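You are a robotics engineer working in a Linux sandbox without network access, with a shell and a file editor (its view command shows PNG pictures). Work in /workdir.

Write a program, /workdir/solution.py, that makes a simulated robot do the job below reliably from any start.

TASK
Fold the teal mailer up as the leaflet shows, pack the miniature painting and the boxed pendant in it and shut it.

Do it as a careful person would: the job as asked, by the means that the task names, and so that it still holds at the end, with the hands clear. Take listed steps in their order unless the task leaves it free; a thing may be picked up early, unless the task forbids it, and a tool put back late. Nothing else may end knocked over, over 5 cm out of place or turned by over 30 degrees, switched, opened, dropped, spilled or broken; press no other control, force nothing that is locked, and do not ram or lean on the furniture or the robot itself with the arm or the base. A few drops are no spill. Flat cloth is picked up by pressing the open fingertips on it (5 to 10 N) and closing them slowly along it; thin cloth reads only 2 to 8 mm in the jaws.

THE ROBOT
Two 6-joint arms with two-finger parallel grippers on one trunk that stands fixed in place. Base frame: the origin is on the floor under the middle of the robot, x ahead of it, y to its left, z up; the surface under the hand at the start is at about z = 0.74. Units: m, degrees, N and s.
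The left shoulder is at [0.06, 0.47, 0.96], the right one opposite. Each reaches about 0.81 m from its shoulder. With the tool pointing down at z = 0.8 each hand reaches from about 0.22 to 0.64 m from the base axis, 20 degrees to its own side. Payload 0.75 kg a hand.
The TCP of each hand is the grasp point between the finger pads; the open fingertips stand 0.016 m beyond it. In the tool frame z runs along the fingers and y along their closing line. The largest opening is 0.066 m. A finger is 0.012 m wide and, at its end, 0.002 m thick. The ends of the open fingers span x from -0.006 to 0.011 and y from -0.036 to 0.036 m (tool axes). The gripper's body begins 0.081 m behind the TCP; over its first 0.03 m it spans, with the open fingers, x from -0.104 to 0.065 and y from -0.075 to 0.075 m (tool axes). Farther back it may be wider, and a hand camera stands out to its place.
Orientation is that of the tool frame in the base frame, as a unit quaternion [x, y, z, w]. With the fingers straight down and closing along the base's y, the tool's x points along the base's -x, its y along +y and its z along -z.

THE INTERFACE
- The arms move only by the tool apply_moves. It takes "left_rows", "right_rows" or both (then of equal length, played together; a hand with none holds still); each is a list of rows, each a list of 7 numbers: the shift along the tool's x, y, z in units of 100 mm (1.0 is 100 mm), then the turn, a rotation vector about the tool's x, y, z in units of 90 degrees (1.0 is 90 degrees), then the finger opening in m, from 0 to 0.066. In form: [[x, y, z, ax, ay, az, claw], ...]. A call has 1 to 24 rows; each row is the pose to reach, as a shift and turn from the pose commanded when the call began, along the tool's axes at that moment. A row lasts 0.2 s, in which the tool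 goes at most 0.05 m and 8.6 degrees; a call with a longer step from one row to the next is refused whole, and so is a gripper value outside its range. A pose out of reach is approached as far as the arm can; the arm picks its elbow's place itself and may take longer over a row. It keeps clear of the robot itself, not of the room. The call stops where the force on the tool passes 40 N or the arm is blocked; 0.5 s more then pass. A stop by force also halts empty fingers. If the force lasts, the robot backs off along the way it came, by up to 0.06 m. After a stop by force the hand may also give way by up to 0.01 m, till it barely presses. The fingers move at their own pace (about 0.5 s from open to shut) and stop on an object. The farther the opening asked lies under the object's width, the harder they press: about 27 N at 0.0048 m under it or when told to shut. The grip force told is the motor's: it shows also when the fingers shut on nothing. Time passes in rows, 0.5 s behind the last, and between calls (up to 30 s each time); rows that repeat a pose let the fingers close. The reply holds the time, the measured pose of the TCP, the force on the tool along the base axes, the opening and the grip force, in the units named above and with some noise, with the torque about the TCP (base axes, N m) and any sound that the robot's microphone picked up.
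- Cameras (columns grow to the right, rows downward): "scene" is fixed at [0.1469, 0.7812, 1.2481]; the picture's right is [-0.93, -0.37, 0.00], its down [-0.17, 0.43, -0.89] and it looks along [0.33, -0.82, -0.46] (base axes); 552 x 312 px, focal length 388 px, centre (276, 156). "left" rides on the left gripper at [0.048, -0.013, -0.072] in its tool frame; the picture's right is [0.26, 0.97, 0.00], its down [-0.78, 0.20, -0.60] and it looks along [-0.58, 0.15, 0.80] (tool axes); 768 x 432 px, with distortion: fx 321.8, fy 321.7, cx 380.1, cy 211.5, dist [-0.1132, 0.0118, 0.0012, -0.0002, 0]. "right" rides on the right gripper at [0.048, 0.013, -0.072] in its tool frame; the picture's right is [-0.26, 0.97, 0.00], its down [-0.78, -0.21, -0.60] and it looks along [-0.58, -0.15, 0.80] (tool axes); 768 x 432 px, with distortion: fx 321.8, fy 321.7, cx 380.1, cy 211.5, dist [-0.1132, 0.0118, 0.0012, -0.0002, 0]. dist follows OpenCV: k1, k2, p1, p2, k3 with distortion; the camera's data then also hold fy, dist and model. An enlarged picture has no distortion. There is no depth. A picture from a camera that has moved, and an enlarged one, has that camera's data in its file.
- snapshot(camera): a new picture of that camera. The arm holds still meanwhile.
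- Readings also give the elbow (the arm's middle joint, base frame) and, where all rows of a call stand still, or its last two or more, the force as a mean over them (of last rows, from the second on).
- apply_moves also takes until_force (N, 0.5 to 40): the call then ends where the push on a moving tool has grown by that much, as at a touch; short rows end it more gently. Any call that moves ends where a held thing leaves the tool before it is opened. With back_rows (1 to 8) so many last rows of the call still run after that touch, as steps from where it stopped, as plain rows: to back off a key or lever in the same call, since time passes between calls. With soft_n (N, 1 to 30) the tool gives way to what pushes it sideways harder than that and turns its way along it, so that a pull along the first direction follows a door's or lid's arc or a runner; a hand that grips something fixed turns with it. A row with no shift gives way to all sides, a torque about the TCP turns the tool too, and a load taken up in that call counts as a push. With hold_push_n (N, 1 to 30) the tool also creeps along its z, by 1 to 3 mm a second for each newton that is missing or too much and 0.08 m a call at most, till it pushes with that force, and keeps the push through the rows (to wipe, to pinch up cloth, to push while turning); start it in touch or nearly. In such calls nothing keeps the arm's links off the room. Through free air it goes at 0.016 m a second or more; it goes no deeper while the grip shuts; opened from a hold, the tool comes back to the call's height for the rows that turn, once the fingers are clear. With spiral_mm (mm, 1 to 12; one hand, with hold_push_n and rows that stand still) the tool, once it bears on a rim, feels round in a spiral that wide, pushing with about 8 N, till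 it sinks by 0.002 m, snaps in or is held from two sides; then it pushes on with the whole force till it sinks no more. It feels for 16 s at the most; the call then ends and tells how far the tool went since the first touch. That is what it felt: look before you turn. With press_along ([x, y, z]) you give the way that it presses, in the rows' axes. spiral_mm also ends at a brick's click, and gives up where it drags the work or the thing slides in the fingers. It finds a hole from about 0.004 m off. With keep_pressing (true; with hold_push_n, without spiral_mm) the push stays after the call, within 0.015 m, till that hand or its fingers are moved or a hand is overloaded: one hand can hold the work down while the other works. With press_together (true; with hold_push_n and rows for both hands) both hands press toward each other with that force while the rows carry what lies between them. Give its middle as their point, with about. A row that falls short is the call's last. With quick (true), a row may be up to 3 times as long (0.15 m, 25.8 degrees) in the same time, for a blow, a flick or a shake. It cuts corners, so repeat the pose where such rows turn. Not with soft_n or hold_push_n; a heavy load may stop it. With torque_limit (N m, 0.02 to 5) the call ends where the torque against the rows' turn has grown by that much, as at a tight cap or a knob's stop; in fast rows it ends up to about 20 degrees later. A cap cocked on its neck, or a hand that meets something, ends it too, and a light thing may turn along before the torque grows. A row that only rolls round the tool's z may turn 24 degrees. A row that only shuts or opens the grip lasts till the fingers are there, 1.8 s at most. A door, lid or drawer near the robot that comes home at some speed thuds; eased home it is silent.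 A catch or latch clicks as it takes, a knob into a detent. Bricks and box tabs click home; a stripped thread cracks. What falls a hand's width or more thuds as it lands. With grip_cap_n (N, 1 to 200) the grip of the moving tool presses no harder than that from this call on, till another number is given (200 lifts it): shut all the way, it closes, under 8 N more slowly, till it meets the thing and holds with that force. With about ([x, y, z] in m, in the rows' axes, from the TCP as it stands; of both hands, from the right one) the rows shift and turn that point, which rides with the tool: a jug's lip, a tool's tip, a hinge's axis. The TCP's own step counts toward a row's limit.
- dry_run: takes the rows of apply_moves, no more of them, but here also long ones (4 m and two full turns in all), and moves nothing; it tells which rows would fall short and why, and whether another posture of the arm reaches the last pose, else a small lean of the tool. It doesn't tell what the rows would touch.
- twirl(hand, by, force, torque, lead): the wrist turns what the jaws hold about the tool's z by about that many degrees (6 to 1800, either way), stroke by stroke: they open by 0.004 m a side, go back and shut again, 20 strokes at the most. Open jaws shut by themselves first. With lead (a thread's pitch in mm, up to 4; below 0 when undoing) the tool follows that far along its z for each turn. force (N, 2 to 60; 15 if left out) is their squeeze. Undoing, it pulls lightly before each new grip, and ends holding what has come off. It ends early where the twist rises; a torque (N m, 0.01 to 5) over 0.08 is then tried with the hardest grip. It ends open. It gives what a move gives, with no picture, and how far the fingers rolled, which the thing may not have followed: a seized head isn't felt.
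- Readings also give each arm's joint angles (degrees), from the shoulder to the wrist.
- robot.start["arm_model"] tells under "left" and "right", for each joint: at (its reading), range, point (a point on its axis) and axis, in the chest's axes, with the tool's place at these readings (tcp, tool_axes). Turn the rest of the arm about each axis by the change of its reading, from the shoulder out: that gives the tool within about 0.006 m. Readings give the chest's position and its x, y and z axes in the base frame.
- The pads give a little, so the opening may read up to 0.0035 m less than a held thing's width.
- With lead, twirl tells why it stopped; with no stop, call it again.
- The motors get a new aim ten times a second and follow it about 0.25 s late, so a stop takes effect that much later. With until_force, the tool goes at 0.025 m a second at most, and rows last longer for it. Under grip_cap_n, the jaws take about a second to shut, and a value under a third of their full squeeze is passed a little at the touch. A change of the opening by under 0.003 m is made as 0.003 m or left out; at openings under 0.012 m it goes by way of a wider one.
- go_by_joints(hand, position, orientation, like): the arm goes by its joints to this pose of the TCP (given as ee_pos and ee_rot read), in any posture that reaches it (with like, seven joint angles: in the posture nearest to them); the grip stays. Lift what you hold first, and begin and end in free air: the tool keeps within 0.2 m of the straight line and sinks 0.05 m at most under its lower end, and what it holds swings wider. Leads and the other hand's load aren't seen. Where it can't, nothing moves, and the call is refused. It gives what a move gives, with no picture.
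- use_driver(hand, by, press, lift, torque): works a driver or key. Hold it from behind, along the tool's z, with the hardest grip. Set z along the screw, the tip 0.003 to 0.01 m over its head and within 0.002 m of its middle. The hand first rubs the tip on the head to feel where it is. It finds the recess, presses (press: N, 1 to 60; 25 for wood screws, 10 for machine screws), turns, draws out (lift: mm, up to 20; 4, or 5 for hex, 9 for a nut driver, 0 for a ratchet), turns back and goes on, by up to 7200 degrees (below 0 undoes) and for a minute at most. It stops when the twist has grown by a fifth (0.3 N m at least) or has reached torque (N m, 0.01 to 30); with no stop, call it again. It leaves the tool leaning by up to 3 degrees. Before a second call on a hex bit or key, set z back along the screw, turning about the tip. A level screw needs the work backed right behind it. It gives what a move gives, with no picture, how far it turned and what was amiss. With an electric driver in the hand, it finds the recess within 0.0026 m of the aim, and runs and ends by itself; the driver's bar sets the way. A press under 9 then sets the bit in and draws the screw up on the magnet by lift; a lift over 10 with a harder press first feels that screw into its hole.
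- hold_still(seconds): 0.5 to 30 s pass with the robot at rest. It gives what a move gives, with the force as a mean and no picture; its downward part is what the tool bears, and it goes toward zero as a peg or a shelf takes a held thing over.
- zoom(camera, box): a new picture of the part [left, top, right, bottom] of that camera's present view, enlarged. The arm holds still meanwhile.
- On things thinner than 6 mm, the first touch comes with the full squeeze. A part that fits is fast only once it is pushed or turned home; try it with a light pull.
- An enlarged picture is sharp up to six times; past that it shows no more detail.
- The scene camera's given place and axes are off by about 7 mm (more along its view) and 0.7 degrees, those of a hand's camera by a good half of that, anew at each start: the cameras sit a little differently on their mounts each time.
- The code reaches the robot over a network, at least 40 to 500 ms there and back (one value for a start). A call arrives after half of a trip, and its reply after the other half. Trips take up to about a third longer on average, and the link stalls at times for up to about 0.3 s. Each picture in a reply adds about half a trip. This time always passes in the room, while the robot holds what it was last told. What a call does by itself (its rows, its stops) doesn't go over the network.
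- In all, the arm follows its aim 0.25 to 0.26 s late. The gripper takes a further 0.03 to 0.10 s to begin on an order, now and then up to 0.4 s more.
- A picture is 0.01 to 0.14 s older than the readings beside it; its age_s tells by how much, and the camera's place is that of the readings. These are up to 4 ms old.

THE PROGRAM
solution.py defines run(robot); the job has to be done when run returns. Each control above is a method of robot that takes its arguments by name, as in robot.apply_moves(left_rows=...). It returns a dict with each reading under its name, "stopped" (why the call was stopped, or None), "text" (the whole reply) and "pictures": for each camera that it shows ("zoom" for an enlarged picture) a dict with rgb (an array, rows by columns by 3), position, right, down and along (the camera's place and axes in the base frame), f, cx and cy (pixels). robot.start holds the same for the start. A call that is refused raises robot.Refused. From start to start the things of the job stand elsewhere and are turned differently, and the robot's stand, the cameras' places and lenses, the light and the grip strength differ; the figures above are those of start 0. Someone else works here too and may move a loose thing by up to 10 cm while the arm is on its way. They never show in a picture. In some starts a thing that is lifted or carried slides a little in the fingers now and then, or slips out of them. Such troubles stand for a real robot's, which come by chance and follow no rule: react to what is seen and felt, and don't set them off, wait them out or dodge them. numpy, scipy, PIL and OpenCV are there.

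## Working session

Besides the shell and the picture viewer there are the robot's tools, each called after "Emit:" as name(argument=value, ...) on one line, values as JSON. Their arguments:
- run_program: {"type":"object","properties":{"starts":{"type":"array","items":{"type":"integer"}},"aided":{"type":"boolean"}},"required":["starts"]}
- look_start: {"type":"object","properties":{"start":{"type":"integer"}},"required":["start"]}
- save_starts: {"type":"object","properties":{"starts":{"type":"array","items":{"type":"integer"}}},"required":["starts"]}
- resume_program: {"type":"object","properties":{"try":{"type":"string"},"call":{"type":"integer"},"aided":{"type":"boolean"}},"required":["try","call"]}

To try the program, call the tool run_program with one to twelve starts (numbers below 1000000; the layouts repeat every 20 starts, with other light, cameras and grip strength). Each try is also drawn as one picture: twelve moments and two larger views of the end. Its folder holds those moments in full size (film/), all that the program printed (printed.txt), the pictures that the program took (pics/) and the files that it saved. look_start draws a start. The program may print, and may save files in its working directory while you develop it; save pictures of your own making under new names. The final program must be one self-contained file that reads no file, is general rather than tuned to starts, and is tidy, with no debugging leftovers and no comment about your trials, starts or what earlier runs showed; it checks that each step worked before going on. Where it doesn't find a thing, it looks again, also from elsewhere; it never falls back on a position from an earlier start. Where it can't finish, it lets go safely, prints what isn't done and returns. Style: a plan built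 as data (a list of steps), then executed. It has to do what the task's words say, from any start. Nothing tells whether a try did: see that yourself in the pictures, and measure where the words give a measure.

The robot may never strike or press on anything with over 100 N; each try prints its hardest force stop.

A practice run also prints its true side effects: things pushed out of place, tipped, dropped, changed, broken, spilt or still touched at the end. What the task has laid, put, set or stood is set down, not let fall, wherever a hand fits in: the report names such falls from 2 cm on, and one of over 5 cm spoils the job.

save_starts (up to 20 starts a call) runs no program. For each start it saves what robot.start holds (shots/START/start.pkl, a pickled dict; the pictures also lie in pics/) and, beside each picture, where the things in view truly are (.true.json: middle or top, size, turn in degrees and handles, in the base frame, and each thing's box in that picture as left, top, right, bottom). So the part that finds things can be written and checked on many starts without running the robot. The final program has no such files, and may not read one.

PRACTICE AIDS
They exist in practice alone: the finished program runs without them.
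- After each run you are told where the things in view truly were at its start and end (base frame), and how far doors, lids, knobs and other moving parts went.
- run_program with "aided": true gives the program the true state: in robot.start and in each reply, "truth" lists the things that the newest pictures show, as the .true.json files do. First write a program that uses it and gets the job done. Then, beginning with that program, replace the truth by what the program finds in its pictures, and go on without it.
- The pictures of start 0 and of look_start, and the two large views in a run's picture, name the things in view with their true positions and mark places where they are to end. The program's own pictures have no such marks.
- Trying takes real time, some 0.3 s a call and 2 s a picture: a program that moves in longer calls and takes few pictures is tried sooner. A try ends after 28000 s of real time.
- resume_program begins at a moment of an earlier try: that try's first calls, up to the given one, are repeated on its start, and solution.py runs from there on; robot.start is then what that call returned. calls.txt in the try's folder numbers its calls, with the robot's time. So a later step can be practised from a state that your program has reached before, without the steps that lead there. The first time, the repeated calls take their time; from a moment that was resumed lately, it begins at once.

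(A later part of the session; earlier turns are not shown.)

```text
truly, at the end (base frame, m): teal mailer middle [0.353, -0.014, 0.741], turned -79.0 degrees; miniature painting middle [0.457, 0.255, 0.748], turned -90.0 degrees; boxed pendant middle [0.442, -0.306, 0.749], turned -91.0 degrees; teal mailer left lid wing middle [0.377, 0.091, 0.85], turned to 0.8 degrees (shut 90.0, open 0.0); teal mailer left wall top middle [0.337, 0.07, 0.801], turned to 90.3 degrees (shut 90.0, open 0.0); teal mailer right wall top middle [0.377, -0.136, 0.792], turned to 34.7 degrees (shut 90.0, open 0.0); teal mailer left outer wall middle [0.336, 0.073, 0.771], turned to 89.5 degrees (shut 90.0, open 0.0); teal mailer right lid wing middle [0.415, -0.102, 0.85], turned to -0.4 degrees (shut 90.0, open 0.0); teal mailer left inner wall middle [0.338, 0.066, 0.772], turned to 89.0 degrees (shut 90.0, open 0.0); teal mailer right inner wall middle [0.372, -0.109, 0.802], turned to 77.9 degrees (shut 90.0, open 0.0); teal mailer tuck flap middle [0.384, -0.008, 0.925], turned to -0.4 degrees (shut 90.0, open 0.0); teal mailer right outer wall middle [0.374, -0.118, 0.765], turned to 52.0 degrees (shut 90.0, open 0.0); teal mailer right front ear middle [0.341, -0.103, 0.77], turned to 88.6 degrees (shut 90.0, open 0.0); teal mailer lid middle [0.396, -0.005, 0.85], turned to 9.5 degrees (shut 90.0, open 0.0); teal mailer right back ear middle [0.398, -0.092, 0.77], turned to 88.4 degrees (shut 90.0, open 0.0); teal mailer back wall middle [0.404, -0.004, 0.771], turned to 89.8 degrees (shut 90.0, open 0.0)
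truly, parts that move: teal mailer right lid wing turns from 90 (shut) to 0 (open) degrees: 0 at the start, -0.5 to 0 on the way, -0.4 at the end; teal mailer tuck flap turns from 90 (shut) to 0 (open) degrees: -0 at the start, -0.4 to -0 on the way, -0.4 at the end; teal mailer left front ear turns from 90 (shut) to 0 (open) degrees: -0 at the start, -14.3 to 157.1 on the way, 89.4 at the end; teal mailer lid turns from 90 (shut) to 0 (open) degrees: -0 at the start, -0 to 23.8 on the way, 9.5 at the end; teal mailer right back ear turns from 90 (shut) to 0 (open) degrees: 0 at the start, -5.6 to 153.5 on the way, 88.4 at the end; teal mailer left outer wall turns from 90 (shut) to 0 (open) degrees: -0 at the start, -0.1 to 91 on the way, 89.5 at the end; teal mailer left wall top turns from 90 (shut) to 0 (open) degrees: -0 at the start, -0 to 91.7 on the way, 90.3 at the end; teal mailer left inner wall turns from 90 (shut) to 0 (open) degrees: -0 at the start, -0.1 to 108.7 on the way, 89 at the end
step 26, 1322 s, real 2311 s; roll the right side in x6 False

start 24: the program ran to its end; ended at 1081 s after 587 calls; force stops 0; side effects: none; picture: runs/064_start24/film.png
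truly, at the start (base frame, m): teal mailer middle [0.333, 0.064, 0.741], turned -120.0 degrees; miniature painting middle [0.298, 0.366, 0.748], turned -100.0 degrees; teal mailer inside top [0.337, 0.062, 0.743], turned -120.0 degrees; boxed pendant middle [0.301, -0.199, 0.749], turned -90.0 degrees; teal mailer right back ear middle [0.347, -0.069, 0.741], turned to 0.0 degrees (shut 90.0, open 0.0); teal mailer right outer wall middle [0.273, -0.037, 0.741], turned to -0.0 degrees (shut 90.0, open 0.0); teal mailer right wall top middle [0.257, -0.066, 0.741], turned to -0.0 degrees (shut 90.0, open 0.0); teal mailer right lid wing middle [0.422, -0.102, 0.741], turned to 0.0 degrees (shut 90.0, open 0.0); teal mailer right inner wall middle [0.241, -0.093, 0.741], turned to -0.0 degrees (shut 90.0, open 0.0); teal mailer back wall middle [0.403, 0.023, 0.741], turned to -0.0 degrees (shut 90.0, open 0.0); teal mailer lid middle [0.472, -0.017, 0.741], turned to -0.0 degrees (shut 90.0, open 0.0); teal mailer right front ear middle [0.21, 0.012, 0.741], turned to -0.0 degrees (shut 90.0, open 0.0); teal mailer left inner wall middle [0.425, 0.222, 0.741], turned to -0.0 degrees (shut 90.0, open 0.0); teal mailer front wall middle [0.263, 0.105, 0.741], turned to 0.0 degrees (shut 90.0, open 0.0); teal mailer left wall top middle [0.409, 0.195, 0.741], turned to -0.0 degrees (shut 90.0, open 0.0); teal mailer tuck flap middle [0.537, -0.055, 0.741], turned to -0.0 degrees (shut 90.0, open 0.0)
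truly, at the end (base frame, m): teal mailer middle [0.36, 0.0, 0.741], turned -89.0 degrees; miniature painting middle [0.446, 0.32, 0.748], turned -89.0 degrees; teal mailer inside top [0.364, 0.0, 0.743], turned -89.0 degrees; boxed pendant middle [0.438, -0.259, 0.749], turned -90.0 degrees; teal mailer right lid wing middle [0.435, -0.097, 0.848], turned to 0.0 degrees (shut 90.0, open 0.0); teal mailer right inner wall middle [0.362, -0.183, 0.743], turned to -0.1 degrees (shut 90.0, open 0.0); teal mailer right front ear middle [0.326, -0.085, 0.773], turned to 90.8 degrees (shut 90.0, open 0.0); teal mailer right wall top middle [0.362, -0.151, 0.742], turned to 0.5 degrees (shut 90.0, open 0.0); teal mailer left wall top middle [0.359, 0.125, 0.792], turned to 36.9 degrees (shut 90.0, open 0.0); teal mailer right outer wall middle [0.361, -0.118, 0.742], turned to 0.5 degrees (shut 90.0, open 0.0); teal mailer right back ear middle [0.396, -0.083, 0.774], turned to 93.2 degrees (shut 90.0, open 0.0); teal mailer left inner wall middle [0.359, 0.098, 0.804], turned to 72.5 degrees (shut 90.0, open 0.0); teal mailer left lid wing middle [0.432, 0.1, 0.848], turned to 1.0 degrees (shut 90.0, open 0.0); teal mailer left outer wall middle [0.359, 0.107, 0.765], turned to 52.2 degrees (shut 90.0, open 0.0); teal mailer left front ear middle [0.324, 0.086, 0.773], turned to 86.9 degrees (shut 90.0, open 0.0); teal mailer left back ear middle [0.394, 0.087, 0.774], turned to 86.8 degrees (shut 90.0, open 0.0)
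truly, parts that move: teal mailer right back ear turns from 90 (shut) to 0 (open) degrees: 0 at the start, -9.4 to 160.1 on the way, 93.2 at the end; teal mailer right outer wall turns from 90 (shut) to 0 (open) degrees: -0 at the start, -0.1 to 1.2 on the way, 0.5 at the end; teal mailer right wall top turns from 90 (shut) to 0 (open) degrees: -0 at the start, -0 to 1.2 on the way, 0.5 at the end; teal mailer right lid wing turns from 90 (shut) to 0 (open) degrees: 0 at the start, 0 to 0 on the way, 0 at the end; teal mailer right inner wall turns from 90 (shut) to 0 (open) degrees: -0 at the start, -0.1 to -0 on the way, -0.1 at the end; teal mailer back wall turns from 90 (shut) to 0 (open) degrees: -0 at the start, -0 to 90.6 on the way, 78.4 at the end; teal mailer lid turns from 90 (shut) to 0 (open) degrees: -0 at the start, -1.7 to 14.4 on the way, 0.1 at the end; teal mailer right front ear turns from 90 (shut) to 0 (open) degrees: -0 at the start, -21.1 to 155.9 on the way, 90.8 at the end
step 22, 1081 s, real 1842 s; roll the left side in x6 False

start 33: the program ran to its end; ended at 1237 s after 680 calls; force stops 1, the hardest at 40 N; side effects: none; picture: runs/064_start33/film.png
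truly, at the start (base frame, m): teal mailer middle [0.329, -0.018, 0.741], turned -59.0 degrees; miniature painting middle [0.327, 0.28, 0.748], turned -91.0 degrees; teal mailer inside top [0.332, -0.015, 0.743], turned -59.0 degrees; boxed pendant middle [0.285, -0.382, 0.749], turned -101.0 degrees; teal mailer left back ear middle [0.341, 0.116, 0.741], turned to 0.0 degrees (shut 90.0, open 0.0); teal mailer right front ear middle [0.316, -0.151, 0.741], turned to -0.0 degrees (shut 90.0, open 0.0); teal mailer right inner wall middle [0.423, -0.174, 0.741], turned to -0.0 degrees (shut 90.0, open 0.0); teal mailer right wall top middle [0.407, -0.147, 0.741], turned to -0.0 degrees (shut 90.0, open 0.0); teal mailer left outer wall middle [0.268, 0.083, 0.741], turned to -0.0 degrees (shut 90.0, open 0.0); teal mailer right outer wall middle [0.39, -0.119, 0.741], turned to -0.0 degrees (shut 90.0, open 0.0); teal mailer left wall top middle [0.251, 0.112, 0.741], turned to -0.0 degrees (shut 90.0, open 0.0); teal mailer left lid wing middle [0.415, 0.15, 0.741], turned to 0.0 degrees (shut 90.0, open 0.0); teal mailer back wall middle [0.398, 0.024, 0.741], turned to -0.0 degrees (shut 90.0, open 0.0); teal mailer left inner wall middle [0.234, 0.139, 0.741], turned to -0.0 degrees (shut 90.0, open 0.0); teal mailer lid middle [0.466, 0.065, 0.741], turned to -0.0 degrees (shut 90.0, open 0.0); teal mailer left front ear middle [0.205, 0.033, 0.741], turned to -0.0 degrees (shut 90.0, open 0.0)
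truly, at the end (base frame, m): teal mailer middle [0.353, 0.0, 0.741], turned -91.0 degrees; teal mailer right wall top middle [0.352, -0.086, 0.801], turned to 90.4 degrees (shut 90.0, open 0.0); teal mailer left wall top middle [0.353, 0.085, 0.801], turned to 89.4 degrees (shut 90.0, open 0.0); teal mailer right outer wall middle [0.352, -0.089, 0.771], turned to 89.5 degrees (shut 90.0, open 0.0); teal mailer right inner wall middle [0.352, -0.082, 0.772], turned to 88.9 degrees (shut 90.0, open 0.0); teal mailer right lid wing middle [0.353, -0.075, 0.777], turned to 95.3 degrees (shut 90.0, open 0.0); teal mailer left outer wall middle [0.353, 0.088, 0.771], turned to 89.5 degrees (shut 90.0, open 0.0); teal mailer left inner wall middle [0.353, 0.081, 0.772], turned to 89.9 degrees (shut 90.0, open 0.0); teal mailer left lid wing middle [0.354, 0.075, 0.777], turned to 95.3 degrees (shut 90.0, open 0.0); teal mailer lid middle [0.353, 0.0, 0.798], turned to 91.4 degrees (shut 90.0, open 0.0); teal mailer front wall middle [0.301, 0.0, 0.771], turned to 89.3 degrees (shut 90.0, open 0.0); teal mailer tuck flap middle [0.304, 0.0, 0.77], turned to 88.1 degrees (shut 90.0, open 0.0); teal mailer back wall middle [0.403, -0.001, 0.771], turned to 91.1 degrees (shut 90.0, open 0.0)
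truly, parts that move: teal mailer left back ear turns from 90 (shut) to 0 (open) degrees: 0 at the start, -1.5 to 154.9 on the way, 89.5 at the end; teal mailer right front ear turns from 90 (shut) to 0 (open) degrees: -0 at the start, -17.3 to 157.5 on the way, 89.4 at the end; teal mailer right inner wall turns from 90 (shut) to 0 (open) degrees: -0 at the start, -0.2 to 109.6 on the way, 88.9 at the end; teal mailer right wall top turns from 90 (shut) to 0 (open) degrees: -0 at the start, -0 to 98.3 on the way, 90.4 at the end; teal mailer left outer wall turns from 90 (shut) to 0 (open) degrees: -0 at the start, -0.1 to 90.8 on the way, 89.5 at the end; teal mailer right outer wall turns from 90 (shut) to 0 (open) degrees: -0 at the start, -0.1 to 90.5 on the way, 89.5 at the end; teal mailer left wall top turns from 90 (shut) to 0 (open) degrees: -0 at the start, -0 to 92.5 on the way, 89.4 at the end; teal mailer left lid wing turns from 90 (shut) to 0 (open) degrees: 0 at the start, 0 to 172 on the way, 95.3 at the end
step 33, 1236 s, real 2135 s; crease the back wall: stopped in row 3 (right hand): the force on the tool passed its limit at 40 N (the readi | crease the back wall x2 True

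start 40: the program ran to its end; ended at 1257 s after 685 calls; force stops 0; side effects: none; picture: runs/064_start40/film.png
truly, at the start (base frame, m): teal mailer middle [0.357, -0.114, 0.741], turned -26.0 degrees; miniature painting middle [0.338, 0.28, 0.748], turned -59.0 degrees; teal mailer inside top [0.359, -0.11, 0.743], turned -26.0 degrees; boxed pendant middle [0.349, -0.319, 0.749], turned -107.0 degrees; teal mailer right front ear middle [0.418, -0.233, 0.741], turned to -0.0 degrees (shut 90.0, open 0.0); teal mailer front wall middle [0.321, -0.186, 0.741], turned to 0.0 degrees (shut 90.0, open 0.0); teal mailer right outer wall middle [0.463, -0.166, 0.741], turned to -0.0 degrees (shut 90.0, open 0.0); teal mailer right wall top middle [0.492, -0.181, 0.741], turned to -0.0 degrees (shut 90.0, open 0.0); teal mailer left lid wing middle [0.34, 0.074, 0.741], turned to 0.0 degrees (shut 90.0, open 0.0); teal mailer right inner wall middle [0.521, -0.195, 0.741], turned to -0.0 degrees (shut 90.0, open 0.0); teal mailer left back ear middle [0.296, 0.005, 0.741], turned to 0.0 degrees (shut 90.0, open 0.0); teal mailer lid middle [0.428, 0.03, 0.741], turned to -0.0 degrees (shut 90.0, open 0.0); teal mailer tuck flap middle [0.462, 0.098, 0.741], turned to -0.0 degrees (shut 90.0, open 0.0); teal mailer back wall middle [0.393, -0.041, 0.741], turned to -0.0 degrees (shut 90.0, open 0.0); teal mailer right back ear middle [0.489, -0.091, 0.741], turned to 0.0 degrees (shut 90.0, open 0.0); teal mailer left outer wall middle [0.251, -0.061, 0.741], turned to -0.0 degrees (shut 90.0, open 0.0)
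truly, at the end (base frame, m): teal mailer middle [0.355, 0.001, 0.741], turned -92.0 degrees; teal mailer left wall top middle [0.357, 0.086, 0.801], turned to 89.5 degrees (shut 90.0, open 0.0); teal mailer right wall top middle [0.352, -0.085, 0.801], turned to 90.0 degrees (shut 90.0, open 0.0); teal mailer left outer wall middle [0.357, 0.089, 0.771], turned to 89.5 degrees (shut 90.0, open 0.0); teal mailer right outer wall middle [0.352, -0.088, 0.771], turned to 89.5 degrees (shut 90.0, open 0.0); teal mailer left inner wall middle [0.357, 0.082, 0.772], turned to 89.8 degrees (shut 90.0, open 0.0); teal mailer left lid wing middle [0.358, 0.076, 0.777], turned to 94.4 degrees (shut 90.0, open 0.0); teal mailer right inner wall middle [0.352, -0.081, 0.772], turned to 89.3 degrees (shut 90.0, open 0.0); teal mailer right lid wing middle [0.354, -0.075, 0.777], turned to 94.0 degrees (shut 90.0, open 0.0); teal mailer lid middle [0.355, 0.001, 0.798], turned to 91.4 degrees (shut 90.0, open 0.0); teal mailer front wall middle [0.303, 0.002, 0.771], turned to 89.2 degrees (shut 90.0, open 0.0); teal mailer tuck flap middle [0.306, 0.002, 0.77], turned to 88.1 degrees (shut 90.0, open 0.0); teal mailer back wall middle [0.406, -0.001, 0.771], turned to 91.2 degrees (shut 90.0, open 0.0)
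truly, parts that move: teal mailer right front ear turns from 90 (shut) to 0 (open) degrees: -0 at the start, -18.4 to 157.2 on the way, 89.4 at the end; teal mailer front wall turns from 90 (shut) to 0 (open) degrees: 0 at the start, 0 to 143 on the way, 89.2 at the end; teal mailer right outer wall turns from 90 (shut) to 0 (open) degrees: -0 at the start, -0.1 to 90.5 on the way, 89.5 at the end; teal mailer right wall top turns from 90 (shut) to 0 (open) degrees: -0 at the start, -0 to 98.2 on the way, 90 at the end; teal mailer left lid wing turns from 90 (shut) to 0 (open) degrees: 0 at the start, 0 to 172 on the way, 94.4 at the end; teal mailer right inner wall turns from 90 (shut) to 0 (open) degrees: -0 at the start, -0.1 to 110.2 on the way, 89.3 at the end; teal mailer left back ear turns from 90 (shut) to 0 (open) degrees: 0 at the start, -1.2 to 157.2 on the way, 89.5 at the end; teal mailer lid turns from 90 (shut) to 0 (open) degrees: -0 at the start, -1.7 to 91.4 on the way, 91.4 at the end
step 33, 1256 s, real 2154 s; lay the mailer straight x3 True

start 41: the program ran to its end; ended at 1223 s after 669 calls; force stops 0; side effects: none; picture: runs/064_start41/film.png
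truly, at the start (base frame, m): teal mailer middle [0.361, 0.066, 0.741], turned -61.0 degrees; miniature painting middle [0.398, 0.318, 0.748], turned -85.0 degrees; teal mailer inside top [0.364, 0.068, 0.743], turned -61.0 degrees; boxed pendant middle [0.401, -0.309, 0.749], turned -57.0 degrees; teal mailer left back ear middle [0.379, 0.199, 0.741], turned to 0.0 degrees (shut 90.0, open 0.0); teal mailer left outer wall middle [0.304, 0.17, 0.741], turned to -0.0 degrees (shut 90.0, open 0.0); teal mailer back wall middle [0.432, 0.105, 0.741], turned to -0.0 degrees (shut 90.0, open 0.0); teal mailer left wall top middle [0.288, 0.199, 0.741], turned to -0.0 degrees (shut 90.0, open 0.0); teal mailer left lid wing middle [0.454, 0.23, 0.741], turned to 0.0 degrees (shut 90.0, open 0.0); teal mailer left inner wall middle [0.273, 0.227, 0.741], turned to -0.0 degrees (shut 90.0, open 0.0); teal mailer lid middle [0.501, 0.144, 0.741], turned to -0.0 degrees (shut 90.0, open 0.0); teal mailer left front ear middle [0.239, 0.122, 0.741], turned to -0.0 degrees (shut 90.0, open 0.0); teal mailer front wall middle [0.29, 0.027, 0.741], turned to 0.0 degrees (shut 90.0, open 0.0); teal mailer tuck flap middle [0.568, 0.18, 0.741], turned to -0.0 degrees (shut 90.0, open 0.0); teal mailer right back ear middle [0.482, 0.011, 0.741], turned to 0.0 degrees (shut 90.0, open 0.0); teal mailer right lid wing middle [0.549, 0.057, 0.741], turned to 0.0 degrees (shut 90.0, open 0.0)
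truly, at the end (base frame, m): teal mailer middle [0.362, -0.005, 0.741], turned -89.0 degrees; teal mailer right wall top middle [0.363, -0.09, 0.8], turned to 91.0 degrees (shut 90.0, open 0.0); teal mailer left wall top middle [0.36, 0.08, 0.801], turned to 89.3 degrees (shut 90.0, open 0.0); teal mailer right outer wall middle [0.363, -0.094, 0.771], turned to 89.5 degrees (shut 90.0, open 0.0); teal mailer right inner wall middle [0.363, -0.086, 0.772], turned to 88.3 degrees (shut 90.0, open 0.0); teal mailer left outer wall middle [0.36, 0.084, 0.771], turned to 89.5 degrees (shut 90.0, open 0.0); teal mailer right lid wing middle [0.364, -0.08, 0.777], turned to 94.6 degrees (shut 90.0, open 0.0); teal mailer left inner wall middle [0.36, 0.076, 0.772], turned to 90.0 degrees (shut 90.0, open 0.0); teal mailer left lid wing middle [0.362, 0.07, 0.777], turned to 94.5 degrees (shut 90.0, open 0.0); teal mailer lid middle [0.362, -0.005, 0.798], turned to 91.5 degrees (shut 90.0, open 0.0); teal mailer front wall middle [0.31, -0.006, 0.771], turned to 89.3 degrees (shut 90.0, open 0.0); teal mailer tuck flap middle [0.313, -0.006, 0.77], turned to 88.1 degrees (shut 90.0, open 0.0); teal mailer back wall middle [0.413, -0.004, 0.771], turned to 91.2 degrees (shut 90.0, open 0.0)
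truly, parts that move: teal mailer left back ear turns from 90 (shut) to 0 (open) degrees: 0 at the start, -4.9 to 156.2 on the way, 89.5 at the end; teal mailer left outer wall turns from 90 (shut) to 0 (open) degrees: -0 at the start, -0.1 to 91.3 on the way, 89.5 at the end; teal mailer back wall turns from 90 (shut) to 0 (open) degrees: -0 at the start, -0 to 91.3 on the way, 91.2 at the end; teal mailer left wall top turns from 90 (shut) to 0 (open) degrees: -0 at the start, -0 to 91.1 on the way, 89.3 at the end; teal mailer left lid wing turns from 90 (shut) to 0 (open) degrees: 0 at the start, 0 to 172 on the way, 94.5 at the end; teal mailer left inner wall turns from 90 (shut) to 0 (open) degrees: -0 at the start, -0 to 110.3 on the way, 90 at the end; teal mailer lid turns from 90 (shut) to 0 (open) degrees: -0 at the start, -0 to 91.5 on the way, 91.5 at the end; teal mailer left front ear turns from 90 (shut) to 0 (open) degrees: -0 at the start, -17.2 to 158.8 on the way, 89.4 at the end
step 33, 1222 s, real 2093 s;

start 46: the program ran to its end; ended at 1250 s after 591 calls; force stops 0; side effects: none; picture: runs/064_start46/film.png
truly, at the start (base frame, m): teal mailer middle [0.35, -0.008, 0.741], turned -108.0 degrees; miniature painting middle [0.365, 0.304, 0.748], turned -84.0 degrees; teal mailer inside top [0.354, -0.009, 0.743], turned -108.0 degrees; boxed pendant middle [0.338, -0.267, 0.749], turned -91.0 degrees; teal mailer right outer wall middle [0.314, -0.12, 0.741], turned to -0.0 degrees (shut 90.0, open 0.0); teal mailer right wall top middle [0.303, -0.152, 0.741], turned to -0.0 degrees (shut 90.0, open 0.0); teal mailer right inner wall middle [0.293, -0.182, 0.741], turned to -0.0 degrees (shut 90.0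, open 0.0); teal mailer right back ear middle [0.392, -0.135, 0.741], turned to 0.0 degrees (shut 90.0, open 0.0); teal mailer right front ear middle [0.241, -0.085, 0.741], turned to -0.0 degrees (shut 90.0, open 0.0); teal mailer back wall middle [0.428, -0.034, 0.741], turned to -0.0 degrees (shut 90.0, open 0.0); teal mailer left front ear middle [0.308, 0.119, 0.741], turned to -0.0 degrees (shut 90.0, open 0.0); teal mailer right lid wing middle [0.472, -0.152, 0.741], turned to 0.0 degrees (shut 90.0, open 0.0); teal mailer left wall top middle [0.398, 0.135, 0.741], turned to -0.0 degrees (shut 90.0, open 0.0); teal mailer front wall middle [0.274, 0.017, 0.741], turned to 0.0 degrees (shut 90.0, open 0.0); teal mailer left outer wall middle [0.387, 0.104, 0.741], turned to -0.0 degrees (shut 90.0, open 0.0); teal mailer left inner wall middle [0.408, 0.165, 0.741], turned to -0.0 degrees (shut 90.0, open 0.0)
truly, at the end (base frame, m): teal mailer middle [0.355, -0.011, 0.741], turned -77.0 degrees; miniature painting middle [0.454, 0.264, 0.748], turned -90.0 degrees; boxed pendant middle [0.443, -0.257, 0.749], turned -90.0 degrees; teal mailer left lid wing middle [0.381, 0.096, 0.851], turned to 0.9 degrees (shut 90.0, open 0.0); teal mailer right wall top middle [0.383, -0.133, 0.792], turned to 34.0 degrees (shut 90.0, open 0.0); teal mailer right inner wall middle [0.377, -0.106, 0.801], turned to 80.5 degrees (shut 90.0, open 0.0); teal mailer right lid wing middle [0.426, -0.096, 0.851], turned to -0.0 degrees (shut 90.0, open 0.0); teal mailer left wall top middle [0.336, 0.072, 0.801], turned to 90.5 degrees (shut 90.0, open 0.0); teal mailer right front ear middle [0.345, -0.101, 0.77], turned to 88.5 degrees (shut 90.0, open 0.0); teal mailer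 right outer wall middle [0.379, -0.115, 0.765], turned to 52.0 degrees (shut 90.0, open 0.0); teal mailer left outer wall middle [0.335, 0.075, 0.771], turned to 89.5 degrees (shut 90.0, open 0.0); teal mailer left back ear middle [0.364, 0.078, 0.77], turned to 89.4 degrees (shut 90.0, open 0.0); teal mailer left inner wall middle [0.336, 0.068, 0.772], turned to 88.8 degrees (shut 90.0, open 0.0); teal mailer right back ear middle [0.403, -0.088, 0.77], turned to 88.5 degrees (shut 90.0, open 0.0); teal mailer tuck flap middle [0.401, -0.001, 0.926], turned to 0.2 degrees (shut 90.0, open 0.0); teal mailer lid middle [0.404, 0.0, 0.85], turned to 2.9 degrees (shut 90.0, open 0.0)
truly, parts that move: teal mailer right outer wall turns from 90 (shut) to 0 (open) degrees: -0 at the start, -0.1 to 90.5 on the way, 52 at the end; teal mailer right wall top turns from 90 (shut) to 0 (open) degrees: -0 at the start, -0 to 60.5 on the way, 34 at the end; teal mailer right inner wall turns from 90 (shut) to 0 (open) degrees: -0 at the start, -0.1 to 137.8 on the way, 80.5 at the end; teal mailer right back ear turns from 90 (shut) to 0 (open) degrees: 0 at the start, -9.6 to 156.8 on the way, 88.5 at the end; teal mailer right front ear turns from 90 (shut) to 0 (open) degrees: -0 at the start, -20.6 to 158.1 on the way, 88.5 at the end; teal mailer back wall turns from 90 (shut) to 0 (open) degrees: -0 at the start, -0 to 89.4 on the way, 89.4 at the end; teal mailer left front ear turns from 90 (shut) to 0 (open) degrees: -0 at the start, -20.6 to 156.6 on the way, 89.4 at the end; teal mailer right lid wing turns from 90 (shut) to 0 (open) degrees: 0 at the start, 0 to 0 on the way, -0 at the end
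step 26, 1248 s, real 2115 s; roll the right side in: the mailer has been moved | roll the right side in: the mailer has been moved | roll the right side in x4 False

start 49: the program ran to its end; ended at 1315 s after 705 calls; force stops 3, the hardest at 41 N; side effects: none; picture: runs/064_start49/film.png
truly, at the start (base frame, m): teal mailer middle [0.411, -0.153, 0.741], turned -110.0 degrees; miniature painting middle [0.462, 0.229, 0.748], turned -60.0 degrees; teal mailer inside top [0.415, -0.154, 0.743], turned -110.0 degrees; boxed pendant middle [0.402, -0.39, 0.749], turned -125.0 degrees; teal mailer left front ear middle [0.373, -0.025, 0.741], turned to -0.0 degrees (shut 90.0, open 0.0); teal mailer left wall top middle [0.462, -0.011, 0.741], turned to -0.0 degrees (shut 90.0, open 0.0); teal mailer left inner wall middle [0.473, 0.019, 0.741], turned to -0.0 degrees (shut 90.0, open 0.0); teal mailer left outer wall middle [0.451, -0.042, 0.741], turned to -0.0 degrees (shut 90.0, open 0.0); teal mailer front wall middle [0.335, -0.125, 0.741], turned to 0.0 degrees (shut 90.0, open 0.0); teal mailer right inner wall middle [0.349, -0.325, 0.741], turned to -0.0 degrees (shut 90.0, open 0.0); teal mailer right wall top middle [0.36, -0.295, 0.741], turned to -0.0 degrees (shut 90.0, open 0.0); teal mailer right back ear middle [0.449, -0.281, 0.741], turned to 0.0 degrees (shut 90.0, open 0.0); teal mailer right outer wall middle [0.371, -0.264, 0.741], turned to -0.0 degrees (shut 90.0, open 0.0); teal mailer left back ear middle [0.522, -0.079, 0.741], turned to 0.0 degrees (shut 90.0, open 0.0); teal mailer right lid wing middle [0.529, -0.3, 0.741], turned to 0.0 degrees (shut 90.0, open 0.0); teal mailer right front ear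 middle [0.3, -0.227, 0.741], turned to -0.0 degrees (shut 90.0, open 0.0)
truly, at the end (base frame, m): teal mailer middle [0.369, -0.003, 0.741], turned -97.0 degrees; miniature painting middle [0.443, 0.271, 0.748], turned -89.0 degrees; teal mailer inside top [0.373, -0.004, 0.743], turned -97.0 degrees; boxed pendant middle [0.466, -0.361, 0.749], turned -90.0 degrees; teal mailer right inner wall middle [0.35, -0.171, 0.789], turned to 17.7 degrees (shut 90.0, open 0.0); teal mailer right lid wing middle [0.402, -0.106, 0.85], turned to 1.4 degrees (shut 90.0, open 0.0); teal mailer right wall top middle [0.352, -0.148, 0.768], turned to 1.4 degrees (shut 90.0, open 0.0); teal mailer left lid wing middle [0.426, 0.089, 0.85], turned to 0.0 degrees (shut 90.0, open 0.0); teal mailer right outer wall middle [0.356, -0.118, 0.754], turned to 24.8 degrees (shut 90.0, open 0.0); teal mailer right front ear middle [0.33, -0.084, 0.77], turned to 90.7 degrees (shut 90.0, open 0.0); teal mailer left wall top middle [0.379, 0.081, 0.801], turned to 89.3 degrees (shut 90.0, open 0.0); teal mailer right back ear middle [0.389, -0.091, 0.77], turned to 90.4 degrees (shut 90.0, open 0.0); teal mailer left front ear middle [0.35, 0.085, 0.77], turned to 89.4 degrees (shut 90.0, open 0.0); teal mailer left outer wall middle [0.38, 0.085, 0.771], turned to 89.5 degrees (shut 90.0, open 0.0); teal mailer left inner wall middle [0.379, 0.077, 0.772], turned to 90.0 degrees (shut 90.0, open 0.0); teal mailer tuck flap middle [0.403, -0.007, 0.925], turned to -0.0 degrees (shut 90.0, open 0.0)
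truly, parts that move: teal mailer left front ear turns from 90 (shut) to 0 (open) degrees: -0 at the start, -20 to 164 on the way, 89.4 at the end; teal mailer left wall top turns from 90 (shut) to 0 (open) degrees: -0 at the start, -0 to 91 on the way, 89.3 at the end; teal mailer left inner wall turns from 90 (shut) to 0 (open) degrees: -0 at the start, -0 to 110.2 on the way, 90 at the end; teal mailer left outer wall turns from 90 (shut) to 0 (open) degrees: -0 at the start, -0.1 to 91 on the way, 89.5 at the end; teal mailer front wall turns from 90 (shut) to 0 (open) degrees: 0 at the start, 0 to 143.6 on the way, 88.4 at the end; teal mailer right inner wall turns from 90 (shut) to 0 (open) degrees: -0 at the start, -0.1 to 38.9 on the way, 17.7 at the end; teal mailer right wall top turns from 90 (shut) to 0 (open) degrees: -0 at the start, -0 to 15 on the way, 1.4 at the end; teal mailer right back ear turns from 90 (shut) to 0 (open) degrees: 0 at the start, -1.1 to 155.6 on the way, 90.4 at the end
step 26, 1314 s, real 2256 s; fold the left front ear in x2 True | roll the right side in: stopped in row 2 (right hand): the force on the tool passed its limit at 41 N (the rea | roll the right side in: stopped in row 3 (right hand): the arm was blocked (hand on something outside); the co | roll the right side in: stopped in row 2 (right hand): the force on the tool passed its limit at 40 N (the rea | roll the right side in: stopped in row 2 (right hand): the arm was blocked (hand on something outside); the co | roll the right side in: stopped in row 2 (right hand): the arm was blocked (hand on something outside); the co | roll the right side in: stopped in row 2 (right hand): the force on the tool passed its limit at 40 N (the rea | roll the right side in x6 False
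```

```bash
cd /workdir
cat tmp/t22.py; python3 tmp/t22.py 064
```

```text
import re,sys,glob
runs=sum([sorted(glob.glob(f'runs/{p}*')) for p in sys.argv[1:]],[])
for r in runs:
    L=open(r+'/log.txt').read().split('\n'); st={}
    for i,l in enumerate(L):
        if 'ACT roll' in l:
            side='l' if 'left' in l else 'r'
            if side in st: continue
            st[side]=1
            prev=[x for x in L[:i] if 'STEP' in x][-1]
            cur={k:int(v) for k,v in re.findall(r'(\w+)=(-?\d+)',prev)}
            out=f"{r[5:].replace('_start',':'):7s}{side} w{cur['fw']}/{cur['bw']} i{cur.get(side+'iw',0):2d} |"
            j=i+1; n=0
            while j<len(L) and not re.search('ACT|STEP|LOOK',L[j]):
                x=L[j]; j+=1
                if ' mv ' not in x: continue
                cur.update({k:int(v) for k,v in re.findall(r'(\w+)=(-?\d+)',x)})
                if not re.search(r'mv  '+side,x): continue
                n+=1
                e=re.search(r'e\[([^\]]*)\]',x)[1].split()
                if n in(10,11,12,13,14,15,17,19): out+=f" {cur.get(side+'wt',0):2d}/{cur.get(side+'iw',0):3d}({float(e[0]):+.0f}{float(e[2]):+.0f})"
            print(out)
064:107l w86/83 i18 |  5/ 24(-1+1) 10/ 31(-2+1) 16/ 40(-4+1) 46/ 40(-3-2) 72/ 39(+2-6) 89/ 38(+5-6) 89/ 50(+5-2) 89/ 60(+3-1)
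064:107r w88/88 i19 |  6/ 29(-0+2)  6/ 29(-0+1) 12/ 38(-1+1) 32/ 44(-2-1) 79/ 38(+4-7) 84/ 40(+5-6) 98/ 44(+7-3) 98/ 53(+5+0)
064:116l w84/82 i16 |  5/ 23(-4+0) 11/ 32(-4+2) 19/ 40(-7+2) 52/ 40(-3-3) 77/ 39(+3-7) 80/ 41(+2-5) 89/ 49(+4-1) 89/ 61(+4+2)
064:116r w88/88 i20 |  6/ 31(-4+3) 10/ 36(-5+2) 13/ 44(-5+2) 22/ 59(-3-0) 22/100(+3-6) 20/112(+6-6) 18/122(+5-2) 18/137(+2+3)
064:145l w86/83 i18 |  5/ 25(-2-0) 14/ 38(-4+0) 23/ 40(-5+1) 53/ 40(-2-4) 74/ 38(+3-6) 74/ 42(+2-3) 93/ 49(+6-3) 93/ 59(+4-1)
064:145r w89/88 i16 |  9/ 23(-0+1) 13/ 28(-2+0) 22/ 35(-3+0) 52/ 35(-1-3) 88/ 31(+4-8) 86/ 38(+4-6) 98/ 42(+5-4) 98/ 53(+3-0)
064:22 l w86/83 i15 |  7/ 21(-1-1) 15/ 26(-2-2) 21/ 32(-3-1) 46/ 32(-3-2) 86/ 28(+3-9) 88/ 35(+3-7) 88/ 50(+4-4) 88/ 61(+5-2)
064:22 r w89/88 i16 |  5/ 22(-1+1) 12/ 30(-2+2) 18/ 37(-4+2) 52/ 37(-2-2) 86/ 31(+4-8) 86/ 31(+4-4) 98/ 37(+4-0) 98/ 53(+2+1)
064:24 l w76/83 i16 |  5/ 23(+1-0)  8/ 25(-1+0) 14/ 34(-3+0) 32/ 36(-3+1) 72/ 34(+2-4) 70/ 52(+2-3) 65/ 82(+6-4) 65/ 90(+7-0)
064:30 l w86/83 i18 |  6/ 25(-1+1) 10/ 33(-3+2) 15/ 42(-4+2) 48/ 44(-2-3) 74/ 40(+2-6) 89/ 38(+3-7) 89/ 49(+5-3) 89/ 59(+2+1)
064:30 r w89/88 i18 |  5/ 25(-2+0) 13/ 36(-3+0) 22/ 41(-5+0) 54/ 41(-2-4) 89/ 35(+3-9) 98/ 35(+5-8) 98/ 46(+6-4) 98/ 55(+5-2)
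064:33 l w85/83 i17 |  5/ 24(-1+0) 11/ 32(-3+1) 16/ 40(-4+2) 43/ 40(-2-1) 83/ 37(+3-7) 90/ 37(+5-6) 90/ 48(+5-2) 90/ 61(+3+1)
064:33 r w88/88 i18 |  6/ 26(-2-0) 10/ 33(-2+0) 18/ 43(-4-0) 49/ 44(-1-4) 82/ 38(+4-9) 94/ 38(+6-8) 98/ 44(+6-4) 98/ 55(+4-0)
064:37 l w86/83 i20 |  6/ 29(-2+2) 11/ 37(-4+2) 16/ 45(-5+2) 49/ 53(-1-4) 75/ 48(+4-8) 87/ 47(+5-8) 90/ 52(+5-3) 90/ 61(+2-0)
064:37 r w89/88 i19 |  6/ 28(-2+1) 12/ 37(-3+0) 17/ 46(-4+0) 47/ 54(+0-5) 65/ 54(+4-7) 89/ 47(+6-10) 98/ 47(+7-6) 98/ 53(+4-2)
064:40 l w85/83 i16 |  5/ 24(-0+0) 11/ 31(-3+1) 15/ 39(-4+2) 40/ 42(-3-0) 70/ 40(+2-5) 89/ 38(+4-6) 89/ 49(+5-2) 89/ 60(+4+0)
064:40 r w88/88 i18 |  6/ 26(-1+2) 10/ 33(-2+2) 15/ 42(-4+2) 39/ 49(-2-3) 58/ 49(+2-5) 84/ 43(+6-8) 97/ 44(+6-3) 98/ 53(+4+1)
064:41 l w85/82 i14 |  8/ 21(-1+1) 15/ 27(-3+0) 22/ 32(-4+1) 54/ 32(-3-2) 80/ 30(+2-6) 80/ 41(+2-4) 88/ 55(+6-3) 88/ 63(+6-0)
064:41 r w88/88 i13 |  8/ 20(-1+1) 17/ 30(-4+1) 22/ 32(-4+2) 52/ 32(-2-2) 85/ 26(+2-7) 98/ 26(+4-7) 98/ 39(+4-2) 98/ 60(+6+2)
064:46 l w86/83 i17 |  6/ 26(-2+1) 10/ 33(-3+1) 20/ 41(-6+0) 43/ 41(-3-2) 75/ 39(+2-6) 91/ 37(+3-7) 92/ 49(+6-4) 92/ 58(+3-0)
064:46 r w89/88 i19 |  6/ 28(-4+1) 13/ 39(-5+1) 15/ 48(-5+2) 19/ 83(-2-4) 19/110(+3-8) 16/118(+5-8) 16/129(+6-5) 16/138(+3-1)
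064:49 l w86/82 i18 |  5/ 24(+0+0)  9/ 29(-2+1) 14/ 38(-3+2) 40/ 41(-2-1) 78/ 37(+3-8) 78/ 41(+4-5) 88/ 51(+5-2) 88/ 62(+4+0)
064:49 r w88/88 i16 | 14/ 34(+29+4) 14/ 34(+0+0) 14/ 34(+2-1)  9/ 30(+2-1)  6/ 30(-9-7)  2/ 18(-0+1)
```

```bash
cd /workdir && show(){ awk "/ACT $2/{p=1} p" runs/064_start$1/log.txt | head -$3 | cut -c1-175; }; echo ==46; show 46 "crease the right side" 52; echo ==116; show 116 "roll the right" 20
```

```text
==46
 388   829 ACT crease the right side
 390   838   mv  l [190. -15. 130.] e[ 0.8 -2.1  0.8] g0 [364 7 -91] 
 391   840   mv  l [ 56. -14.  90.] e[ 1.3  0.6 -0.5] g0 [364 7 -91] 
 393   840 LOOK True ['215/218', '213/235'] [364.3   6.5 -91.1]  off [ 0.3 -0.5 -0.1] rbe 95/92
 394   843   mv  l [ 46. -10.  12.] e[0.3 3.  1. ] g0 [364 7 -91] 
 395   844   mv  l [ 46. -10.   3.] e[-2.2  1.3  2.3] g0 [364 7 -91] 
 396   846   mv  l [ 46. -10.   3.] e[-2.7  1.9  0.9] g0 f[  0.   0. -22.] [364 7 -91] 
 398   846 LOOK True ['208/213', '180/212'] [364.5   6.4 -91.1]  off [ 0.5 -0.6 -0.1] rbe 95/92
 400   854   mv  r [215. -20. 100.] e[-1.1  0.7  1.9] g66 [364 7 -91] 
 401   856   mv  r [218. -26.  40.] e[2.  0.2 1.8] g66 [364 7 -91] 
 402   857   mv  r [218. -26.   6.] e[-0.9 -0.9  0.5] g66 [364 7 -91] 
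 403   858   mv  r [218. -26.  -1.] e[ 0.5 -2.4  2. ] g66 f[ 0.  0. -3.] [364 7 -91] 
 404   861   mv  r [211. -26.   0.] e[ 7.5 -2.6  0.7] g66 f[-9. -0. -4.] [364 7 -91] 
 405   862   mv  r [210. -26.  10.] e[ 1.6 -2.  -4.8] g66 f[-9. -0.  0.] [364 7 -91] 
 406   864   mv  r [208. -26.  20.] e[ 2.6 -1.8 -3.1] g66 f[-9. -0.  0.] [364 7 -91] riw=8 rwt=8
 407   865   mv  r [204. -26.  30.] e[ 3.1 -1.9 -3.2] g66 f[-8. -0.  0.] [364 7 -91] riw=14 rwt=12
 408   867   mv  r [198. -26.  39.] e[-4.2  0.   1. ] g66 f[-7. -0.  0.] [364 7 -91] riw=35
 409   868   mv  r [191. -26.  47.] e[-4.   0.2 -0.7] g66 f[-5. -0.  0.] [364 7 -91] riw=43
 410   871   mv  r [235. -26.  60.] e[ 0.4 -0.6 -2.4] g66 [364 7 -91] riw=19
 411   876   mv  r [267. -40. 170.] e[ 0.4  0.2 -2.3] g66 [364 7 -91] 
 413   876 LOOK True ['166/186', '285/318'] [364.4   6.5 -91.2] rwt=9 riw=10 off [ 0.4 -0.5 -0.2] rbe 96/92
 413   876 STEP 25 crease the right side True x1 [364 7 -91] bw=88 fw=89 lbe=89 lfe=89 liw=89 low=90 lwt=91 l=3 rbe=92 rfe=93 riw=19
 413   876 ACT roll the right side in
 414   881   mv  r [240.  -4.  60.] e[-1.7  1.8  0.8] g0 [364 7 -91] 
 415   882   mv  r [230.  -4.  16.] e[ 0.6 -0.3  0.6] g0 [364 7 -91] 
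 416   884   mv  r [224.  -4.   6.] e[ 0.5 -0.4  0.9] g0 [364 7 -91] 
 417   885   mv  r [207.  -4.   6.] e[ 2.9  1.1 -1.1] g0 f[-1.  0.  0.] [364 7 -91] 
 418   886   mv  r [203.  -4.  19.] e[ 0.7  1.3 -0.1] g0 f[-2.  0.  1.] [364 7 -91] riw=27 row=2 rwt=4
 419   888   mv  r [195.  -4.  38.] e[-1.   0.3 -1.1] g0 f[-2.  0.  1.] [364 7 -91] riw=31 row=7 rwt=7
 420   890   mv  r [174.  -4.  70.] e[-4.5 -1.5 -0.2] g0 f[-2.  0.  1.] [364 7 -91] riw=37 row=22 rwt=10
 421   891   mv  r [142.  -4.  90.] e[-1.2 -0.7 -2.2] g0 f[-2.  0.  1.] [364 7 -91] riw=44 row=38 rwt=13
 422   893   mv  r [115.  -4.  90.] e[-1.6 -0.7  0.6] g0 f[-2.  0.  1.] [364 7 -91] riw=32 row=65 rwt=8
 423   894   mv  r [94. -4. 81.] e[-3.6 -0.2  0.8] g0 f[-2.  0.  1.] [364 7 -91] riw=28 row=85 rwt=6
 424   896   mv  r [84. -4. 76.] e[-5.1 -0.7  1.2] g12 f[-4. -0. -3.] [364 7 -91] riw=39 row=90 rwt=13
 425   897   mv  r [82. -4. 73.] e[-5.4 -0.8  1.6] g19 f[-5. -0. -6.] [364 7 -91] riw=48 rwt=15
 426   898   mv  r [78. -4. 71.] e[-1.9 -0.9 -4.4] g24 f[-3. -0. -8.] [364 7 -91] riw=83 row=88 rwt=19
 427   899   mv  r [72. -4. 66.] e[ 3.4 -1.  -7.7] g21 f[-0.  0. -9.] [364 7 -91] riw=110 row=90
 428   901   mv  r [68. -4. 61.] e[ 5.1  0.2 -8.3] g24 f[ 2.  0. -8.] [364 7 -91] rfe=91 riw=118 row=86 rwt=16
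 429   902   mv  r [65. -4. 55.] e[ 5.7  0.7 -6.6] g27 f[ 3.  0. -5.] [364 7 -91] rbe=89 rfe=89 riw=123
 430   904   mv  r [58. -4. 42.] e[ 5.5  2.6 -5.4] g34 f[ 2. -0. -3.] [364 7 -91] riw=129
 431   908   mv  l [190. -15. 130.] e[-1.3  1.1 -1.9] g0 [364 7 -91] 
 433   915   mv  l [193. -48. 170.] e[-1.2  0.4 -1.2] g64 [364 7 -91] 
 434   917   mv  r [55. -4. 27.] e[ 6.   6.2 -3.2] g34 f[ 2. -0. -1.] [365 7 -89] riw=138 row=90
 435   918   mv  r [56. -4. 17.] e[ 3.2  3.4 -1.1] g34 f[ 1.  0. -0.] [360 7 -83] 
 436   920   mv  r [90. -4. 11.] e[-1.5  2.7  4.8] g8 [371 6 -90 TILT 2] riw=122 rwt=57
 437   922   mv  r [89. -1. 10.] e[-1.6  1.2  4.4] g9 f[  0.   0. -10.] [370 7 -89 TILT 1] riw=120 rwt=59
 438   924   mv  r [87. -0.  8.] e[-0.3  0.5  5.6] g9 f[  0.   0. -17.] [370 7 -89] 
 439   925   mv  r [87. -0.  8.] e[-1.7  1.7  6.2] g9 [371 9 -89 TILT 1] 
 440   928   mv  r [85.  1. 14.] e[ 1.7  1.8 -1. ] g66 [372 5 -89] riw=80 row=60 rwt=32
 441   930   mv  r [ 98. -15. 110.] e[ 1.7 -0.2 -4. ] g66 [370 7 -90] row=52
 443   937   mv  r [267. -39. 170.] e[ 0.8  0.  -1.3] g66 [370 7 -90] 
 446   937 LOOK True ['115/198', '251/293', '228/313'] [370.1   4.8 -90.5] row=49 rwt=90 riw=89 off [ 0.1 -2.2 -0.5] row 49/52 rwt 90/32 riw 89/80
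==116
 444   820 ACT roll the right side in
 445   823   mv  r [240.  -4.  60.] e[ 0.2  1.2 -0.4] g0 [375 1 -94] 
 446   825   mv  r [230.  -4.  16.] e[ 1.8  0.2 -1.1] g0 [375 1 -94] 
 447   825   mv  r [224.  -4.   6.] e[-0.1 -0.2 -0.1] g0 [375 1 -94] 
 448   827   mv  r [207.  -4.   6.] e[2.3 0.1 0.9] g0 f[-1.  0.  0.] [375 1 -94] 
 449   828   mv  r [203.  -4.  19.] e[-1.6  0.1  3. ] g0 f[-2.  0.  1.] [375 1 -94] riw=30 rwt=5
 450   829   mv  r [195.  -4.  38.] e[-2.3 -0.4  2.3] g0 f[-2.  0.  1.] [375 1 -94] riw=32 row=8
 451   830   mv  r [174.  -4.  70.] e[-2.  -2.3  0.8] g0 f[-2.  0.  1.] [375 1 -94] riw=36 row=22 rwt=9
 452   832   mv  r [142.  -4.  90.] e[-0.7 -1.9  1.4] g0 f[-2.  0.  1.] [375 1 -94] riw=41 row=39 rwt=11
 453   833   mv  r [115.  -4.  90.] e[-2.2 -2.   1.8] g0 f[-2.  0.  1.] [375 1 -94] riw=34 row=63 rwt=8
 454   834   mv  r [94. -4. 81.] e[-3.5 -1.3  3.1] g0 f[-2.  0.  1.] [375 1 -94] riw=31 row=83 rwt=6
 455   836   mv  r [84. -4. 76.] e[-4.6 -3.2  2.4] g12 f[-4.  0. -3.] [375 0 -94] riw=36 row=90 rwt=10
 456   836   mv  r [82. -4. 73.] e[-5.1 -3.9  2.4] g19 f[-5.  0. -6.] [375 0 -94] riw=44 rwt=13
 457   838   mv  r [78. -4. 71.] e[-2.6 -3.9 -0. ] g25 f[-3.  0. -8.] [375 0 -94] riw=59 row=89 rwt=22
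 458   839   mv  r [72. -4. 66.] e[ 2.7 -3.9 -5.9] g20 f[-0.  0. -9.] [375 0 -94] riw=100
 459   840   mv  r [68. -4. 61.] e[ 6.5 -2.8 -6.1] g24 f[ 2.  0. -8.] [375 0 -94] rfe=91 riw=112 row=84 rwt=20
 460   841   mv  r [65. -4. 55.] e[ 6.  -2.  -4.7] g27 f[ 3.  0. -5.] [375 0 -94] rfe=89 riw=117 row=86
 461   842   mv  r [58. -4. 42.] e[ 5.1 -0.1 -2.5] g34 f[ 2. -0. -3.] [375 0 -94] riw=122 rwt=18
 462   846   mv  l [190. -15. 130.] e[ 0.4  1.7 -5.6] g0 [376 -1 -94] 
 464   852   mv  l [191. -63. 170.] e[-1.3  3.2 -3.1] g64 [376 -1 -94] 
```

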